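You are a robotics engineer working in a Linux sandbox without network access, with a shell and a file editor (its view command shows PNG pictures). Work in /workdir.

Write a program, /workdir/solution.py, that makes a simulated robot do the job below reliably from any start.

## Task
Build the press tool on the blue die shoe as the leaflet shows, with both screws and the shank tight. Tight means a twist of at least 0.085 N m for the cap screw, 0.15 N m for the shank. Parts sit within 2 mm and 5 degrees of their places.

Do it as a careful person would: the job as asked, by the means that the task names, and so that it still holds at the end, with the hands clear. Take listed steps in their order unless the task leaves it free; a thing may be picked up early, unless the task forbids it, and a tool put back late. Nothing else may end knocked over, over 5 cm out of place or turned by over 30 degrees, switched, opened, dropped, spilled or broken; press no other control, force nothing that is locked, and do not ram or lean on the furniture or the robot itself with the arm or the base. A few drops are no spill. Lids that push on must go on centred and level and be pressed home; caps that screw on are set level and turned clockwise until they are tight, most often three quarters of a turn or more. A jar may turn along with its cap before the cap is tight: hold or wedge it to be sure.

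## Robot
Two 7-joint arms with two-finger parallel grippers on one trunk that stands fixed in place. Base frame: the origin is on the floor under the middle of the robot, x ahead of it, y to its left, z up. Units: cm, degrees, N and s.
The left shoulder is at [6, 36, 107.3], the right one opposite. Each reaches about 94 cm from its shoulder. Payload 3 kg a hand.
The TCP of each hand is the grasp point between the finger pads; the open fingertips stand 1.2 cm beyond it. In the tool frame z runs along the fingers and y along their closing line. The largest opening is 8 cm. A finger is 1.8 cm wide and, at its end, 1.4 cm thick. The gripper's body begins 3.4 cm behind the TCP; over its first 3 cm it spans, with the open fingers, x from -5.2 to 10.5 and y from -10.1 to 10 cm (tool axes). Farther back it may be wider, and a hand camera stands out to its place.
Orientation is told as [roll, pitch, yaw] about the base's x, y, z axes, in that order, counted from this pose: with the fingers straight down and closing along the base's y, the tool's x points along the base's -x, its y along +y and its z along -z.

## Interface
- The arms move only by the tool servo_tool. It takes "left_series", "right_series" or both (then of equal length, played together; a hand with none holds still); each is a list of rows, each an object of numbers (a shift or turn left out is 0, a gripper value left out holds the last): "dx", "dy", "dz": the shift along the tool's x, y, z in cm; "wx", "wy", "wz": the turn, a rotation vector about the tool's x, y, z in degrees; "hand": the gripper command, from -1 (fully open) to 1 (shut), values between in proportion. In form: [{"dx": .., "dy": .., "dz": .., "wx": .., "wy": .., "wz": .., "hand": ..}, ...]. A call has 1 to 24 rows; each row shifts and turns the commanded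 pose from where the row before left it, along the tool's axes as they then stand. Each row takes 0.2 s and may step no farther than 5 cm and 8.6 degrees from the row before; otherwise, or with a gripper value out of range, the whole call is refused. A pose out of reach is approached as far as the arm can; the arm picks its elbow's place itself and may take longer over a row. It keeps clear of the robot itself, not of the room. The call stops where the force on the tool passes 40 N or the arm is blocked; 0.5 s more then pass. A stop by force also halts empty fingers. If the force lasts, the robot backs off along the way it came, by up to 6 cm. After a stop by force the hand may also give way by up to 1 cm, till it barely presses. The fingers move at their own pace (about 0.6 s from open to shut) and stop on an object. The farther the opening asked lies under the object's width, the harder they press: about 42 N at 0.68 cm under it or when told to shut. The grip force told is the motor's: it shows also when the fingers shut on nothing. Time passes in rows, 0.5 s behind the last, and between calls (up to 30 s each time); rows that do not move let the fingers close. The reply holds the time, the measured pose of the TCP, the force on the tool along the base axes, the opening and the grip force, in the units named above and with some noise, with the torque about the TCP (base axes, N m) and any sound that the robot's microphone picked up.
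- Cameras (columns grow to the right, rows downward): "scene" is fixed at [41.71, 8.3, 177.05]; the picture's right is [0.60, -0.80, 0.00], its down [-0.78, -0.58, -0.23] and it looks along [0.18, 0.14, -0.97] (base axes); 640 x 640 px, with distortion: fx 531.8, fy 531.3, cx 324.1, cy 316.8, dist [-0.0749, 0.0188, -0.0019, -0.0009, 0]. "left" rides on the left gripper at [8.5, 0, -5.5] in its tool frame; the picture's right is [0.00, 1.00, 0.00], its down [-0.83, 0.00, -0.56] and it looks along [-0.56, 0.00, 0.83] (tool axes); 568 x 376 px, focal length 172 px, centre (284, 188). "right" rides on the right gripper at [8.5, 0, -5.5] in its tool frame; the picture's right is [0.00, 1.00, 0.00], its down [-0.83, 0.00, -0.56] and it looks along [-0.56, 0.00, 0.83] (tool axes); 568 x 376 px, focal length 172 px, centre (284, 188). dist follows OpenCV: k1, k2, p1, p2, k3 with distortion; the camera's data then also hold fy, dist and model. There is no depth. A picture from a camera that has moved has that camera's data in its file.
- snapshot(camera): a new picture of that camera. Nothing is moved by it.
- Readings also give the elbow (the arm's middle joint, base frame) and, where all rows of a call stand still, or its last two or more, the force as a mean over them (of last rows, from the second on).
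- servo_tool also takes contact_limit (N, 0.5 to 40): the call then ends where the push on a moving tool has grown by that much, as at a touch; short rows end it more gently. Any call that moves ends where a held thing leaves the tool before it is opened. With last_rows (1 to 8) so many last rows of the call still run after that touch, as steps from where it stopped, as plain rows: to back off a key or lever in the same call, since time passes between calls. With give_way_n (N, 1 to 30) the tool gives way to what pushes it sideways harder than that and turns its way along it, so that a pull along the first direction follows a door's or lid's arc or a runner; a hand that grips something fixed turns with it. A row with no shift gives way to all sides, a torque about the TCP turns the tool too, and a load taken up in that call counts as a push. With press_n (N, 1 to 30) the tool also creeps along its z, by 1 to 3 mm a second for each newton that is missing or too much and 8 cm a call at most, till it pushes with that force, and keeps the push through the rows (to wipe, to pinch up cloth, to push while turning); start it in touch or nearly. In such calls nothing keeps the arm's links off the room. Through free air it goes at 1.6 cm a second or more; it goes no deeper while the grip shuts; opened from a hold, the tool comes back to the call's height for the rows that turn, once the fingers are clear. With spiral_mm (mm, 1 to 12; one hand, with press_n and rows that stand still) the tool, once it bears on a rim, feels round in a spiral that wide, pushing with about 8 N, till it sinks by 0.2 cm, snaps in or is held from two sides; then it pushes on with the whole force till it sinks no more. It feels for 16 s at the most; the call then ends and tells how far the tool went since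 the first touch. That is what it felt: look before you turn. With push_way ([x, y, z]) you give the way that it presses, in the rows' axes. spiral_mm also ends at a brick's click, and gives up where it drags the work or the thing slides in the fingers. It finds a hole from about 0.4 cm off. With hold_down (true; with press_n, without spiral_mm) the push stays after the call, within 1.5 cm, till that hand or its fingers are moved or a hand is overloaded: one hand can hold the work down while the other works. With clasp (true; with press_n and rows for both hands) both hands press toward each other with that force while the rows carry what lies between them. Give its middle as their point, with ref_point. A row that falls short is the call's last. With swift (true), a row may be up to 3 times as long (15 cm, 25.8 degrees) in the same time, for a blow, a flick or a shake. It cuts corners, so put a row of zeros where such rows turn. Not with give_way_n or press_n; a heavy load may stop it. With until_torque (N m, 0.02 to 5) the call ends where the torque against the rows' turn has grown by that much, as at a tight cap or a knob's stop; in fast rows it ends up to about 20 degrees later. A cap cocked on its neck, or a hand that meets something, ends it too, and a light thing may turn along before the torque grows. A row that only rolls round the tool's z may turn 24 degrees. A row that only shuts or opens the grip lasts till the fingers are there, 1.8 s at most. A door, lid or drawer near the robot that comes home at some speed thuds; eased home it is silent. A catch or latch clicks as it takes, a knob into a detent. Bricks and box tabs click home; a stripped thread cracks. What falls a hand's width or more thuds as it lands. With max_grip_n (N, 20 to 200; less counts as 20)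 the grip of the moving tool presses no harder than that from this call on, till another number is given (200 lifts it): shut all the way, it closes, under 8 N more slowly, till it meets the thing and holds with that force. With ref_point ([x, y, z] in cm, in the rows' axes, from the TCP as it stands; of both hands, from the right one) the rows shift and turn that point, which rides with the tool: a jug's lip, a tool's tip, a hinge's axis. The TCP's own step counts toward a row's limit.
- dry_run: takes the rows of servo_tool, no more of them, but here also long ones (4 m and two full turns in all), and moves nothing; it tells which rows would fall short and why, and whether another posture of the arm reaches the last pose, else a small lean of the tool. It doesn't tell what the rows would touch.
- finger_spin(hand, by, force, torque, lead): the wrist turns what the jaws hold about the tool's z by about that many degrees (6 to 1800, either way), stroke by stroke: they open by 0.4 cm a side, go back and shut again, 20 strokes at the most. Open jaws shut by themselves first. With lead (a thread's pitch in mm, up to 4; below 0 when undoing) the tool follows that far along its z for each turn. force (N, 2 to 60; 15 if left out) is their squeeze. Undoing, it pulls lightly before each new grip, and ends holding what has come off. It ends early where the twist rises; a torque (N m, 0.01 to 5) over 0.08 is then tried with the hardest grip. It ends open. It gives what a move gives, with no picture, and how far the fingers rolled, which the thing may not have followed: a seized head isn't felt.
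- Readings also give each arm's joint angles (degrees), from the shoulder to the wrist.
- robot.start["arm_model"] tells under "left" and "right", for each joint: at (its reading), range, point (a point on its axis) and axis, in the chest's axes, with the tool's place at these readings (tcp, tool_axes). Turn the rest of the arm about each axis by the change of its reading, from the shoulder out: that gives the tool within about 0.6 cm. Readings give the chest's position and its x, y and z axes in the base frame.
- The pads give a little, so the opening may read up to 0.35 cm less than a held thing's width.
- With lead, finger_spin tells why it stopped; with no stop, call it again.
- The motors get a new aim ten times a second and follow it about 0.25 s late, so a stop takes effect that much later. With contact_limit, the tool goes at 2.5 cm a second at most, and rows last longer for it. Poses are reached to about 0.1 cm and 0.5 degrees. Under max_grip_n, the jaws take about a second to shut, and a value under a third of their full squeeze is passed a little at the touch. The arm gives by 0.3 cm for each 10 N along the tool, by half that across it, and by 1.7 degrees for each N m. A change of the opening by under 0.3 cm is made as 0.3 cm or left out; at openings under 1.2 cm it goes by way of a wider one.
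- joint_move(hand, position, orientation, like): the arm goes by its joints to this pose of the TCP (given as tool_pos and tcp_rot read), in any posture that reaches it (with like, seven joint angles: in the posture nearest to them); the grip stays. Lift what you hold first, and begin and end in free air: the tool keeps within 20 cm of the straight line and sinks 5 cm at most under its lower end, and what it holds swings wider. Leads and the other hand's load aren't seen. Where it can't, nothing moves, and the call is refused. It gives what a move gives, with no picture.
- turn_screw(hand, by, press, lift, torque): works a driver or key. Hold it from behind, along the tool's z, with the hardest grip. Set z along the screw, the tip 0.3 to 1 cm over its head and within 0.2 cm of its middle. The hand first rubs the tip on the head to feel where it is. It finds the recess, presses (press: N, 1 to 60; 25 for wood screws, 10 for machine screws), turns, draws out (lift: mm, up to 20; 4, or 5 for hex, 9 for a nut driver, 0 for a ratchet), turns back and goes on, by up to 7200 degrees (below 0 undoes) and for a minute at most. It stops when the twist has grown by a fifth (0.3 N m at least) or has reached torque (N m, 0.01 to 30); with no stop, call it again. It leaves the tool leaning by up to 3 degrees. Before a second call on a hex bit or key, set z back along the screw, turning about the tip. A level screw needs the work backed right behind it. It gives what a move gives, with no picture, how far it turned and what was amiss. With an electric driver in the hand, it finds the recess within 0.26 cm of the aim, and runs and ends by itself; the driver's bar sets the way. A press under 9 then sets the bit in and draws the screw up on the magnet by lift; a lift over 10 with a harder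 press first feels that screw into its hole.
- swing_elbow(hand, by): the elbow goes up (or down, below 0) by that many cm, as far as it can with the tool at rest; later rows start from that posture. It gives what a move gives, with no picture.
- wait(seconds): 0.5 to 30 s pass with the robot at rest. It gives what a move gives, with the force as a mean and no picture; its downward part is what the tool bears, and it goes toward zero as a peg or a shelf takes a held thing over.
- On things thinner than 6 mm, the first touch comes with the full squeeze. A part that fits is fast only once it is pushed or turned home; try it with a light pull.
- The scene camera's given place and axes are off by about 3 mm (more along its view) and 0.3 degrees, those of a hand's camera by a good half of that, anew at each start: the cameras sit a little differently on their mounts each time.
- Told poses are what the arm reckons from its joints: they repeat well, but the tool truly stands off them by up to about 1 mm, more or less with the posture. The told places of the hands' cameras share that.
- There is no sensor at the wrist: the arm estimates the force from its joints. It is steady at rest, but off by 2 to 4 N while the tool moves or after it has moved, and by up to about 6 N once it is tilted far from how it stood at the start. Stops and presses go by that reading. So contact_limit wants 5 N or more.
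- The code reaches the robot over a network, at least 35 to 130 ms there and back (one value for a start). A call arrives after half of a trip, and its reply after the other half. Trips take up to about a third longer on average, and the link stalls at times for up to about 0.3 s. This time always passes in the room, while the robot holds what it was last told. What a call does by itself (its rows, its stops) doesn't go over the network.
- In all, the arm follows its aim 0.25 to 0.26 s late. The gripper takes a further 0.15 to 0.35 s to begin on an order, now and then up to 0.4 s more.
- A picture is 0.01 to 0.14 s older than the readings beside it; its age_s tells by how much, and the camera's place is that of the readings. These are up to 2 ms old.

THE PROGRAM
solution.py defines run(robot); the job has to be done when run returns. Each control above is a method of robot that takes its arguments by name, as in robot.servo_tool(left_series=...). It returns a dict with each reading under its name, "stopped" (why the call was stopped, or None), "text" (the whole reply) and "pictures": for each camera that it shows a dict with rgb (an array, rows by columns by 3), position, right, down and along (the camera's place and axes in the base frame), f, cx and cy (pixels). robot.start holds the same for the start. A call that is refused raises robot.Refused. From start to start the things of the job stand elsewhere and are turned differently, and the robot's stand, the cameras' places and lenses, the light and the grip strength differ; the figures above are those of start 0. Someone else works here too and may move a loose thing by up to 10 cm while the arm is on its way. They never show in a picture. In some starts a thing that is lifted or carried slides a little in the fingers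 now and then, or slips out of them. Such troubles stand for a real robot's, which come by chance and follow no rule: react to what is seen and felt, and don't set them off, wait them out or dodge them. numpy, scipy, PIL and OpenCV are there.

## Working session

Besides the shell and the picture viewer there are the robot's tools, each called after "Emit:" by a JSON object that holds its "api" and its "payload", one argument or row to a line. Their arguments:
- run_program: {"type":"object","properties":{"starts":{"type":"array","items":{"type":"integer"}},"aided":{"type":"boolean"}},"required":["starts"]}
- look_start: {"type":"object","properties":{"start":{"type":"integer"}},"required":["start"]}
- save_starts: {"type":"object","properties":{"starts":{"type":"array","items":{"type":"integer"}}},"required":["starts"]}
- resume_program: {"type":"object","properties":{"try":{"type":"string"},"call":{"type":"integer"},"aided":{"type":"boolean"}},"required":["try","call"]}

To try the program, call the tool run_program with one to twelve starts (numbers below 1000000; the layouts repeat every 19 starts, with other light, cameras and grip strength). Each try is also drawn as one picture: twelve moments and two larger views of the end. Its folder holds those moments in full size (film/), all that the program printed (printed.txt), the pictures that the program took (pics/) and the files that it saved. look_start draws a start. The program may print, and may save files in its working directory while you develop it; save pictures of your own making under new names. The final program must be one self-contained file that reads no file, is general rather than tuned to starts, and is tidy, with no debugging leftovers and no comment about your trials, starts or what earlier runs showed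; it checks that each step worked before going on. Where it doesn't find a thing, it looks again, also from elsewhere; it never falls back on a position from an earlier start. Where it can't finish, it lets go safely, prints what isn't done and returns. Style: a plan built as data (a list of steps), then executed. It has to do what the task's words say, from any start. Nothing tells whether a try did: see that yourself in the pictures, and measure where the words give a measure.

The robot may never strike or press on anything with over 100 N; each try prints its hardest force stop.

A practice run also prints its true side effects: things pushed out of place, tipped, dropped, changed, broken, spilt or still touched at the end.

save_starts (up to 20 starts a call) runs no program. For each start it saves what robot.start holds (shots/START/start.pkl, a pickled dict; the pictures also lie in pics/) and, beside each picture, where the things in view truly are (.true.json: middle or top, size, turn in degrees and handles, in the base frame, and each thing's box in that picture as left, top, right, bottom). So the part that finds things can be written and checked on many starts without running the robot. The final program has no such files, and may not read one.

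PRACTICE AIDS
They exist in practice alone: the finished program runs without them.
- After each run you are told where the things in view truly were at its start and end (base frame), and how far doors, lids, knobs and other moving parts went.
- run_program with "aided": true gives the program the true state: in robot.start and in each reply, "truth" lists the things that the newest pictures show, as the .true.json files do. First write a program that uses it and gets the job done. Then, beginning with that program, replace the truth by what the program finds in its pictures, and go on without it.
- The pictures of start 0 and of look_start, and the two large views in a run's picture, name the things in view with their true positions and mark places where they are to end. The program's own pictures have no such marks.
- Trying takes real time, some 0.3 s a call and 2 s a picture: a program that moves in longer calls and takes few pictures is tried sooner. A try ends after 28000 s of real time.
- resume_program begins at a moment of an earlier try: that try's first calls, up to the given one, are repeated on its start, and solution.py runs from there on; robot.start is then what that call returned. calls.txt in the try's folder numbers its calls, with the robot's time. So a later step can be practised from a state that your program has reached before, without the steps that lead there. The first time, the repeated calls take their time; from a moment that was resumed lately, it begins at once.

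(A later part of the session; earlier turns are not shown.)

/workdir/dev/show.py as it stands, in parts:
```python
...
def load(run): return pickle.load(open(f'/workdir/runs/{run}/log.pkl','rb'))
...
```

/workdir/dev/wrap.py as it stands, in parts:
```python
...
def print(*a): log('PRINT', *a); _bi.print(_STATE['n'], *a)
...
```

```bash
cd /workdir && cat dev/wrap.py dev/build.sh dev/lg.sh dev/ed.py; cat dev/exp_drop.py; ls; ls runs 2>/dev/null | tail -30
```

```text
# ===== development wrapper =====
import pickle as _pk, traceback as _tb, sys as _sys, builtins as _bi
np.set_printoptions(precision=2, suppress=True, linewidth=200)
_LOG = []; _FITS = []; _STEPS = []; _STATE = {'n': 0, 't': 0, 'truth': [], 'views': {}, 'b': None}
def log(*a): _LOG.append('%d t%.0f ' % (_STATE['n'], _STATE['t']) + ' '.join(str(x) for x in a))
def print(*a): log('PRINT', *a); _bi.print(_STATE['n'], *a)
def ps(p): return '%s yaw %.1f tilt %s' % (p.pos, p.yaw, np.round(np.degrees(p.axes[:2, 2]), 1))
def step(b, name):
    _STATE['b'] = b; log('STEP', name)
    _STEPS.append(dict(name=name, n=_STATE['n'], things=[(t.kind.name, t.pose.pos, t.pose.axes, t.built) for t in b.things], leaflets=[(p.pos, p.axes) for p in b.leaflets], mounts=[h.mount for h in b.hands]))
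def probe(hand, kind):
    v = hand.look(); log('probe', [(t['name'][-6:], t['centre'], t['yaw'], t['tilt']) for t in v.truth if t['name'] in (kind.name, 'clamp bridge') or (kind is DRIVER and t['name'] == 'cap screw')])
class _Spy:
    def __init__(s, r): s._r = r; s.start = r.start; s.Refused = r.Refused
    def __getattr__(s, name):
        def f(**k):
            _STATE['n'] += 1
            o = getattr(s._r, name)(**k)
            _STATE['t'] = o.get('time_s', _STATE['t'])
            if name == 'snapshot':
                _STATE['truth'] = o.get('truth', [])
                for p in o['pictures'].values(): p['n'] = _STATE['n']
            elif 'time_s' in o:
                h = k.get('hand') or ('left' if 'left_series' in k else 'right')
                extra = [l.split(';')[0].replace('the force on the tool changed by as much as was asked', 'touch') for l in o['text'].split('\n') if l.split(':')[0] not in s.start and 'joints allow' not in l and 'stops so far' not in l and 'mean force' not in l]
                who = '<'.join([fr.name for fr in _tb.extract_stack()[-5:-1][::-1] if fr.name not in ('follow', 'f', 'run', '<module>')][:2])
                log('   ', who, h[0], *['%s=%s' % (a[:7], b) for a, b in k.items() if 'series' not in a and a not in ('hand', 'push_way')], o[h + '_tool_pos'], o[h + '_tcp_rot'], 'F', o[h + '_contact_force'], 'Tz', o[h + '_ft_torque'][2], 'w', o[h + '_grip_width'], o[h + '_finger_force'], 'ey %.0f' % o[h + '_elbow'][1], '!!' if extra else '', *extra)
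            return o
        return f
_vi = View.__init__
def _vinit(s, picture, *a, **k):
    _vi(s, picture, *a, **k); s.n = picture.get('n', 0); s.truth = _STATE['truth']; _keep(s)
View.__init__ = _vinit
def _keep(v):
    _STATE['views'][v.n] = dict(png=cv2.imencode('.png', v.rgb.astype(np.uint8))[1], free=cv2.imencode('.png', v.free)[1], cam=(v.camera.pos, v.camera.axes), told=(v.told.pos, v.told.axes),
        tool=v.tool and (v.tool.pos, v.tool.axes), focal=v.focal, centre=v.centre, dist=v.dist, opening=v.opening, truth=v.truth)
_refine = refine
def refine(views, kind, pose, slack, *a, **k):
    p, s = _refine(views, kind, pose, slack, *a, **k)
    who = _sys._getframe(1).f_code.co_name; k = {**dict(zip(('start', 'others', 'frame'), a)), **k}
    if who != 'find_boxes':
        who = who + '<' + _sys._getframe(2).f_code.co_name
        _FITS.append(dict(n=[v.n for v in views], kind=kind.name, who=who, prior=(pose.pos, pose.axes), pose=(p.pos, p.axes), s=s, slack=slack, others=[(t.kind.name, t.pose.pos, t.pose.axes) for t in k.get('others', ())]))
        mid = p.out([0, 0, kind.height / 2])
        t = [t for t in views[-1].truth if t['name'].endswith(kind.name)]
        t = min(t, key=lambda t: np.linalg.norm(mid - t['centre'])) if t else None
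        log('fit', who, kind.name, [v.n for v in views], ps(p), 'moved', p.pos - pose.pos, 'sup %.2f' % s, 'TRUE err %s y%s t%s' % (mid - t['centre'], t['yaw'], t['tilt']) if t else '')
    return p, s
_take = Fitter.take
def _take2(s, g):
    t = g.thing.pose @ g.hold; log('PLAN', g.thing.kind.name, g.hand.side, 'cost %.1f' % g.cost, t.pos, 'yaw %.0f lean %.0f' % (g.hand.yaw_of(t), np.degrees(np.arcsin(-t.axes[2, 0])))); return _take(s, g)
Fitter.take = _take2
def _wrapped(body):
    def run(robot):
        try: body(_Spy(robot))
        except Exception: print(_tb.format_exc()[-700:])
        open('log.txt', 'w').write('\n'.join(_LOG) + '\n')
        _pk.dump(dict(fits=_FITS, views=_STATE['views'], steps=_STEPS), open('log.pkl', 'wb'))
    return run
_run = run
run = _wrapped(_run)
#!/bin/bash
# build.sh [extra dev files...]
cd /workdir; cat src/[a-z]_*.py > dev/sol.py; cat dev/sol.py "$@" > solution.py; python3 -m py_compile solution.py
#!/bin/bash
# lg.sh run from to [grep pattern] : log lines by my call number
awk -v a=$2 -v b=$3 '$1>=a&&$1<=b' /workdir/runs/$1/log.txt | grep -E "${4:-.}" | sed -E 's/ tilt \[-?0\. +-?0\.\]//; s/, /,/g; s/ +/ /g; s/ ey -?[0-9]+//; s/ t[0-9]+ / /; s/stopped in row ([0-9]+) \([a-z ]+\)/r\1/' | cut -c1-${W:-230}
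def sub(p,*pairs):
    p='/workdir/'+p; s=open(p).read()
    for a,b in zip(pairs[::2],pairs[1::2]):
        assert s.count(a)==1,(p,a,s.count(a))
        s=s.replace(a,b)
    open(p,'w').write(s)
def cut(p,a,b,new):
    p='/workdir/'+p; s=open(p).read(); i=s.index(a); j=s.index(b,i) if b else len(s)
    open(p,'w').write(s[:i]+new+s[j:])

def _body(robot):
    b = Builder(robot); rng = np.random.default_rng(int(abs(robot.start['left_tool_pos'][0] * 1000)))
    step(b, 'find'); b.find_all(); step(b, 'cal'); b.calibrate()
    seats = STACK + SCREWS + [TOP]; used = {}
    for seat in seats:
        try:
            step(b, str(seat)); place = b.shoe.pose @ seat.on(SHOE); kind = seat.kind
            grasps = [g for t in b.loose(kind) if (g := b.plan_grasp(t))]
            if not grasps: continue
            g = min(grasps, key=lambda g: g.cost); hand = g.hand; home = g.thing.pose
            b.take(g)
            top = 76.4 if kind is PILLAR else 83.5
            z = top + max(kind.grip, 1.2) + 2.5
            a = hand.aim; up = Pose(np.r_[a.pos[:2], max(z, a.pos[2] + 1)], a.axes); over = Pose(np.r_[place.pos[:2], up.pos[2]], a.axes)
            poses = [hand.within_reach(p) for p in hand.way(a, up, 2.5) + hand.way(up, over, 2.5)]
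            k = int(rng.integers(0, max(min(len(poses) - 3, 8), 1)))
            rows = []
            for j, p in enumerate(poses[:k + 4]):
                c = hand.aim.inverse() @ p; hand.aim = p
                rows.append(dict(zip(("dx", "dy", "dz"), c.pos.tolist()), **({'hand': 1 - 2 * (kind.width + 0.6) / 8} if j >= k else {})))
            hand.reply = robot.servo_tool(**{hand.side + '_series': rows}); hand.aim = hand.pose
            b.load = None; b.things.remove(g.thing); spot = hand.pose.pos
            hand.move(hand.within_reach(hand.aim.shifted(3 * UP)))
            ns = []
            for yaw in (-120, 0, 120):
                ax = tool_axes(hand.easy_yaw(spot) + yaw)
                b.travel(hand, hand.within_reach(Pose(np.r_[spot[:2], 90], ax), 1.5), opening=8); v = hand.look(); ns.append(v.n)
            step(b, 'DROP'); _STEPS[-1].update(kind=kind.name, spot=spot, views=ns, home=(home.pos, home.axes))
        except Trouble as t:
            log('TROUBLE', t)
            if b.load:
                b.load.hand.fingers(8); b.things.remove(b.load.thing); b.load = None
    step(b, 'end'); b.overview()
run = _wrapped(_body)
__pycache__
bak
dev
pics
runs
shots
solution.py
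src
start0
007_start0
008_start0
009_start0
010_start0
011_start0
012_start0
013_start0
014_start0
015_start0
016_start0
017_start0
018_start0
018_start1
018_start3
019_start10
019_start13
019_start14
019_start2
019_start4
019_start5
019_start6
019_start7
019_start8
019_start9
020_start11
020_start12
020_start15
020_start16
020_start17
020_start18
```

```bash
cd /workdir && grep -n "STEP" runs/019_start2/log.txt | tail -12; grep -E "tighten" runs/019_start2/log.txt | sed -E 's/.*\] \[([^]]*)\] F \[([^]]*)\] Tz ([-0-9.]+).*/\1 | \2 | \3/' | awk -F'|' '{split($1,a,","); split($2,f,","); printf "%d:%s/%s ", a[3], $3, f[3]}' | sed 's/: /:/g; s/\/ /\//g'; echo; ls runs/019_start2; head -c 600 runs/019_start2/calls.txt; cat dev/show.py
```

```text
260:208 t357 STEP put in the right punch
284:225 t382 STEP put in the clamp bridge
311:248 t416 STEP put in the left cap screw
338:268 t464 STEP put in the right cap screw
364:287 t496 STEP run down the left cap screw
389:311 t578 STEP run down the right cap screw
413:334 t656 STEP tighten the left cap screw
467:382 t706 STEP tighten the right cap screw
512:424 t745 STEP put the hex driver back
525:434 t765 STEP put in the shank
549:451 t787 STEP tighten the shank
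568:469 t848 STEP take the hands away
0:/166:-0.08/0.3  166:-0.09/5.3  160:-0.03/6.5  154:0.0/7.6  148:-0.02/6.6  142:-0.04/6.8  136:-0.03/6.7  130:-0.1/6.2  124:0.04/5.7  118:-0.07/5.0  112:-0.15/4.7  106:-0.06/3.9  100:-0.12/4.7  94:-0.18/5.6  88:-0.12/6.6  82:-0.06/6.2  76:-0.07/5.8  70:-0.01/5.5  64:-0.18/5.3  58:-0.1/6.1  52:-0.01/6.4  46:-0.07/5.0  40:0.0/6.1  34:-0.05/7.7  28:0.01/7.2  22:-0.11/8.5  16:0.03/7.3  10:0.03/6.9  4:0.06/7.0  -1:-0.03/7.5  -7:0.05/8.4  -13:0.03/6.4  -7:-0.01/6.6  -7:-0.04/-0.6  0:/160:0.1/2.8  160:0.01/-0.4  154:0.08/-0.5  148:0.02/1.3  142:0.08/0.7  136:-0.01/0.0  130:-0.09/-0.3  124:-0.07/-0.5  118:0.05/-0.2  112:0.09/0.5  106:0.03/0.8  100:0.0/-0.8  94:-0.02/-0.7  88:0.02/-1.7  82:-0.01/1.0  76:-0.04/0.3  70:0.0/0.9  64:-0.03/-0.6  58:0.03/-0.7  52:0.1/1.4  46:0.12/1.2  40:-0.07/0.7  34:-0.09/2.5  28:-0.01/0.0  22:-0.05/-0.3  16:-0.09/-0.6  10:-0.05/-0.8  4:-0.01/-0.5  -1:-0.14/0.6  -7:-0.08/0.5  -13:-0.11/0.0  -19:-0.05/-0.4  -13:0.01/0.0  -13:0.03/-1.8  0:/
calls.txt
film
film.png
log.pkl
log.txt
pics
printed.txt
solution.py
1 3.8 s servo_tool
2 4.0 s snapshot
3 6.0 s servo_tool
4 6.1 s snapshot
5 8.3 s servo_tool
6 8.4 s snapshot
7 10.6 s servo_tool
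8 10.7 s snapshot
9 10.9 s snapshot
10 15.0 s servo_tool
11 18.2 s servo_tool
12 18.3 s snapshot
13 22.7 s servo_tool
14 22.8 s snapshot
15 27.4 s servo_tool
16 27.5 s snapshot
17 32.2 s servo_tool
18 37.1 s servo_tool
19 37.2 s snapshot
20 41.6 s servo_tool
21 41.7 s snapshot
22 46.1 s servo_tool
23 46.2 s snapshot
24 51.5 s servo_tool
25 57.3 s servo_tool
26 60.2 s servo_tool
27 60.3 s snapshot
28 62.0 s servo_tool
29 62.1 s snapshot
30 63.9 s servo_tool
31 65.3 s s# show.py run out cols scale crop(l,t,r,b or -) [raw] n n n ...   : logged views with fits drawn
import sys, pickle, cv2, numpy as np
sys.path.insert(0,'/workdir/dev'); import sol
from sol import *
KINDS={k.name:k for k in vars(sol).values() if isinstance(k,Kind)}
def load(run): return pickle.load(open(f'/workdir/runs/{run}/log.pkl','rb'))
def things(L): return [Thing(KINDS[e[0]],Pose(e[1],e[2]),*e[3:]) for e in L]
def view(d,n):
    e=d['views'][n]; rgb=cv2.imdecode(e['png'],1); ax=e['told'][1]
    v=View(dict(rgb=rgb,position=e['told'][0],right=ax[:,0],down=ax[:,1],along=ax[:,2],f=e['focal'][0],fy=e['focal'][1],cx=e['centre'][0]+.5,cy=e['centre'][1]+.5,dist=e['dist']))
    v.camera=Pose(*e['cam']); v.free=cv2.imdecode(e['free'],0); v.tool=e['tool'] and Pose(*e['tool']); v.opening=e['opening']; v.truth=e['truth']; v.n=n
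    return v
if __name__=='__main__':
    run,out,cols,sc,crop=sys.argv[1:6]; ns=sys.argv[6:]; raw=ns[0]=='raw'; ns=ns[raw:]; cols=int(cols); sc=float(sc)
    D={}; ims=[]
    for n in ns:
        r,n=(n.split(':') if ':' in n else (run,n)); n=int(n); d=D.setdefault(r,None) or load(r); D[r]=d
        v=view(d,n); l,t,rr,b=(0,0,v.rgb.shape[1],v.rgb.shape[0]) if crop=='-' else map(int,crop.split(','))
        im=cv2.resize(v.rgb[t:b,l:rr].astype(np.uint8),None,fx=sc,fy=sc,interpolation=cv2.INTER_CUBIC)
        for f in d['fits']:
            if n==f['n'][-1] and not raw and f['kind'] in KINDS:
                p,_=seen_outline(v,KINDS[f['kind']],Pose(*f['pose']),things(f.get('others',[])))
                if len(p):
                  for q,s in zip(v.project(p),v.shows(p)):
                    cv2.circle(im,tuple(np.round(((q+.5-[l,t])*sc-.5)*16).astype(int).tolist()),16,(255,0,255) if s else (0,200,255),-1,cv2.LINE_AA,4)
        cv2.putText(im,f'{r[-8:]} {n}',(3,14),0,.5,(255,255,0)); ims.append(im)
    h=max(i.shape[0] for i in ims); w=max(i.shape[1] for i in ims); M=np.zeros((h*((len(ims)+cols-1)//cols),w*cols,3),np.uint8)
    for j,im in enumerate(ims): M[j//cols*h:j//cols*h+im.shape[0],j%cols*w:j%cols*w+im.shape[1]]=im
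    cv2.imwrite(out,M[...,::-1])
```

```bash
cd /workdir && grep -n -A6 "def look" bak/src_020/*arm.py; grep -n -B1 -A22 "def __init__(self, picture" bak/src_020/c_vision.py | tail -12; grep -h PLAN runs/019_*/log.txt | awk '{print $NF}' | sort | uniq -c; grep -h PRINT runs/019_*/log.txt | cut -c1-150; cat dev/drops.py dev/t_locate.py; python3 - <<'E'
import pickle
d=pickle.load(open('/workdir/shots/0/start.pkl','rb')); print(list(d))
E
```

```text
148:    def look(self):
149-        picture = self.robot.snapshot(camera=self.side)["pictures"][self.side]
150-        return View(picture, self.camera_in_tool, self.mount, self.opening)
151-
152-    def calibrate(self, views, shoe):
153-        """Finds how the camera sits on the hand from the shoe and the fingers; gives the shoe's pose."""
154-        def shoe_at(x, number):
45-        self.remount(mount)
46-        self.tool = camera_in_tool and self.told @ camera_in_tool.inverse()
47-        if self.tool:
48-            for low, high in finger_boxes(opening) + [((-2, -30, -9), (2, 30, -3.7))]:
49-                self.cover(self.tool.out(np.stack(np.meshgrid(*zip(low, high)), -1).reshape(-1, 3)))
50-
51-    def remount(self, mount):
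52-        self.camera = self.told @ Pose(mount[:3], turn(mount[3:]))
53-
54-    def cover(self, points):
55-        """Leaves what lies behind the hull of these points out of all measuring."""
56-        hull = cv2.convexHull(np.round(self.project(points)).astype(np.int32))
     41 -0
      1 -20
      1 -27
      1 -34
      2 14
      2 20
      1 27
     10 8
31 t62 PRINT fetch each far die bush: the die bush is not in the fingers
178 t296 PRINT put in the punch plate: the right arm did not get there: stopped in row 4 (right hand): the held thing left the tool; the commanded pos
32 t62 PRINT fetch each far die bush: the left arm did not get there: stopped in row 6 (left hand): the held thing left the tool; the commanded pose i
43 t80 PRINT put in the right guide pillar: the right arm did not get there: it fell short
54 t100 PRINT put in the right guide pillar: the right arm did not get there: it fell short
65 t119 PRINT put in the right guide pillar: the right arm did not get there: it fell short
124 t201 PRINT put in the stripper plate: the stripper plate does not go in
62 t145 PRINT put in the right guide pillar: the guide pillar does not go in
219 t416 PRINT put in the right punch: the punch does not go in
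100 t166 PRINT put in the stripper plate: the left arm did not get there: it fell short
111 t186 PRINT put in the stripper plate: the left arm did not get there: it fell short
122 t205 PRINT put in the stripper plate: the left arm did not get there: it fell short
26 t57 PRINT put in the left guide pillar: the right arm did not get there: it fell short
37 t79 PRINT put in the left guide pillar: the right arm did not get there: it fell short
48 t101 PRINT put in the left guide pillar: the right arm did not get there: it fell short
import sys,glob; sys.path.insert(0,'/workdir/dev')
from show import *
np.set_printoptions(precision=2, suppress=True, linewidth=200)
def drops(pat='020_*'):
    for r in sorted(glob.glob('/workdir/runs/'+pat)):
        r=r.split('/')[-1]; d=load(r); prev=[]
        for s in d['steps']:
            if s['name']!='DROP': continue
            kind=KINDS[s['kind']]; th=things(s['things']); known=[t.pose.out([0,0,kind.height/2]) for t in th if t.kind is kind]+[c for k,c in prev if k is kind]
            T={}
            for n in s['views']:
                for t in d['views'][n]['truth']: T[t['name'],tuple(np.round(t['centre']))]=t
            c=[t for t in T.values() if t['name']==kind.name]
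            if not c: continue
            t=max(c,key=lambda t:min([np.linalg.norm(k-t['centre']) for k in known]+[99]))
            prev.append((kind,np.array(t['centre'])))
            home=Pose(*s['home']); athome=np.linalg.norm(home.out([0,0,kind.height/2])-t['centre'])<.6 and t['tilt']<10
            yield dict(run=r,d=d,kind=kind,things=th,views=s['views'],truth=t,spot=s['spot'],home=home,athome=athome,all=list(T.values()),leaflets=[Pose(*p) for p in s['leaflets']])
if __name__=='__main__':
    ims=[]
    for e in drops():
        t=e['truth']
        if e['athome'] or (e['kind'] in (BUSH,SPRING) and t['tilt']<5): continue
        vs=[view(e['d'],n) for n in e['views']]; c=np.array(t['centre'])
        v=max(vs,key=lambda v:v.shows(c[None])[0]*unit(v.camera.pos-c)[2])
        g=np.arange(-9,9,.09); P=np.dstack([*np.meshgrid(-g,-g)[::-1],np.zeros((len(g),)*2)])+c
        im=sample(v.rgb,v.project(P),cv2.INTER_CUBIC).clip(0,255).astype(np.uint8).copy()
        cv2.putText(im,'%s %d %s t%d'%(e['run'][9:],e['views'][0],e['kind'].name[-6:],t['tilt']),(2,12),0,.42,(255,0,255)); ims.append(im)
    while len(ims)%8: ims.append(0*ims[0])
    cv2.imwrite('/tmp/o.png',np.vstack([np.hstack(ims[i:i+8]) for i in range(0,len(ims),8)])[...,::-1])
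import os; os.environ['OMP_NUM_THREADS']=os.environ['OPENBLAS_NUM_THREADS']='1'
import sys,time; sys.path.insert(0,'/workdir/dev')
from drops import *
from multiprocessing import Pool
cv2.setNumThreads(1)
def job(run):
    out=[]; extra=[]
    for e in drops(run):
        kind=e['kind']; vs=[view(e['d'],n) for n in e['views']]
        for v in vs:
            for l in e['leaflets']: v.cover(leaflet_skin(l)[v.camera.into(leaflet_skin(l))[:,2]>1]) if (v.camera.into(leaflet_skin(l))[:,2]>1).sum()>3 else 0
        sh=e['things'][0]; others=e['things']+[Thing(k,sh.pose@upright(*p),True) for k,p in SHOE_FIXINGS]+extra
        t0=time.time(); F=locate(vs,kind,e['spot']*[1,1,0]+[0,0,75],14,others,[e['home']]); dt=time.time()-t0
        t=e['truth']; err=[f[-1].out([0,0,kind.height/2])-t['centre'] for f in F]; tl=[f[-1].tilt for f in F]
        sym=kind in (PILLAR,BUSH,SPRING)
        ok=[np.linalg.norm(a)<.5 and min(abs(b-t['tilt']),abs(180-b-t['tilt']) if sym else 99)<8 for a,b in zip(err,tl)]
        wrong=max([f[0] for f,a in zip(F,err) if np.linalg.norm(a)>1]+[0])
        if any(ok): extra.append(Thing(kind,F[ok.index(True)][-1]))
        out.append((ok[0],e['athome'],'%s %d %-7s %s ok=%s sc %.2f sup %.2f col %.2f other %.2f err %s tilt %.0f/%d %.0fs'%(run[9:],e['views'][0],kind.name[-7:],'home' if e['athome'] else '    ',''.join('01'[int(o)] for o in ok),*F[0][:3],wrong,err[0],tl[0],t['tilt'],dt),F[0][0],wrong,err[0]))
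    return out
if __name__=='__main__':
    runs=[r.split('/')[-1] for r in sorted(glob.glob('/workdir/runs/020_*'))]
    R=sum(Pool(6).map(job,runs),[])
    for r in R:
        if not r[0] or r[3]-r[4]<.12 or 'v' in sys.argv: print(r[2])
    G=[r for r in R if r[0]]
    print(len(G),len(R),'scores',np.percentile([r[3] for r in G],[0,5,25,50]),'others',np.percentile([r[4] for r in G],[50,75,95,100]),np.std([r[5] for r in G if not r[1]],0),np.mean([r[5] for r in G if not r[1]],0))
['stopped', 'text', 'time_s', 'left_tool_pos', 'left_tcp_rot', 'left_contact_force', 'left_ft_torque', 'left_grip_width', 'left_finger_force', 'left_joint angles', 'left_elbow', 'right_tool_pos', 'right_tcp_rot', 'right_contact_force', 'right_ft_torque', 'right_grip_width', 'right_finger_force', 'right_joint angles', 'right_elbow', 'chest position', 'chest axes', 'pictures', 'arm_model']
```

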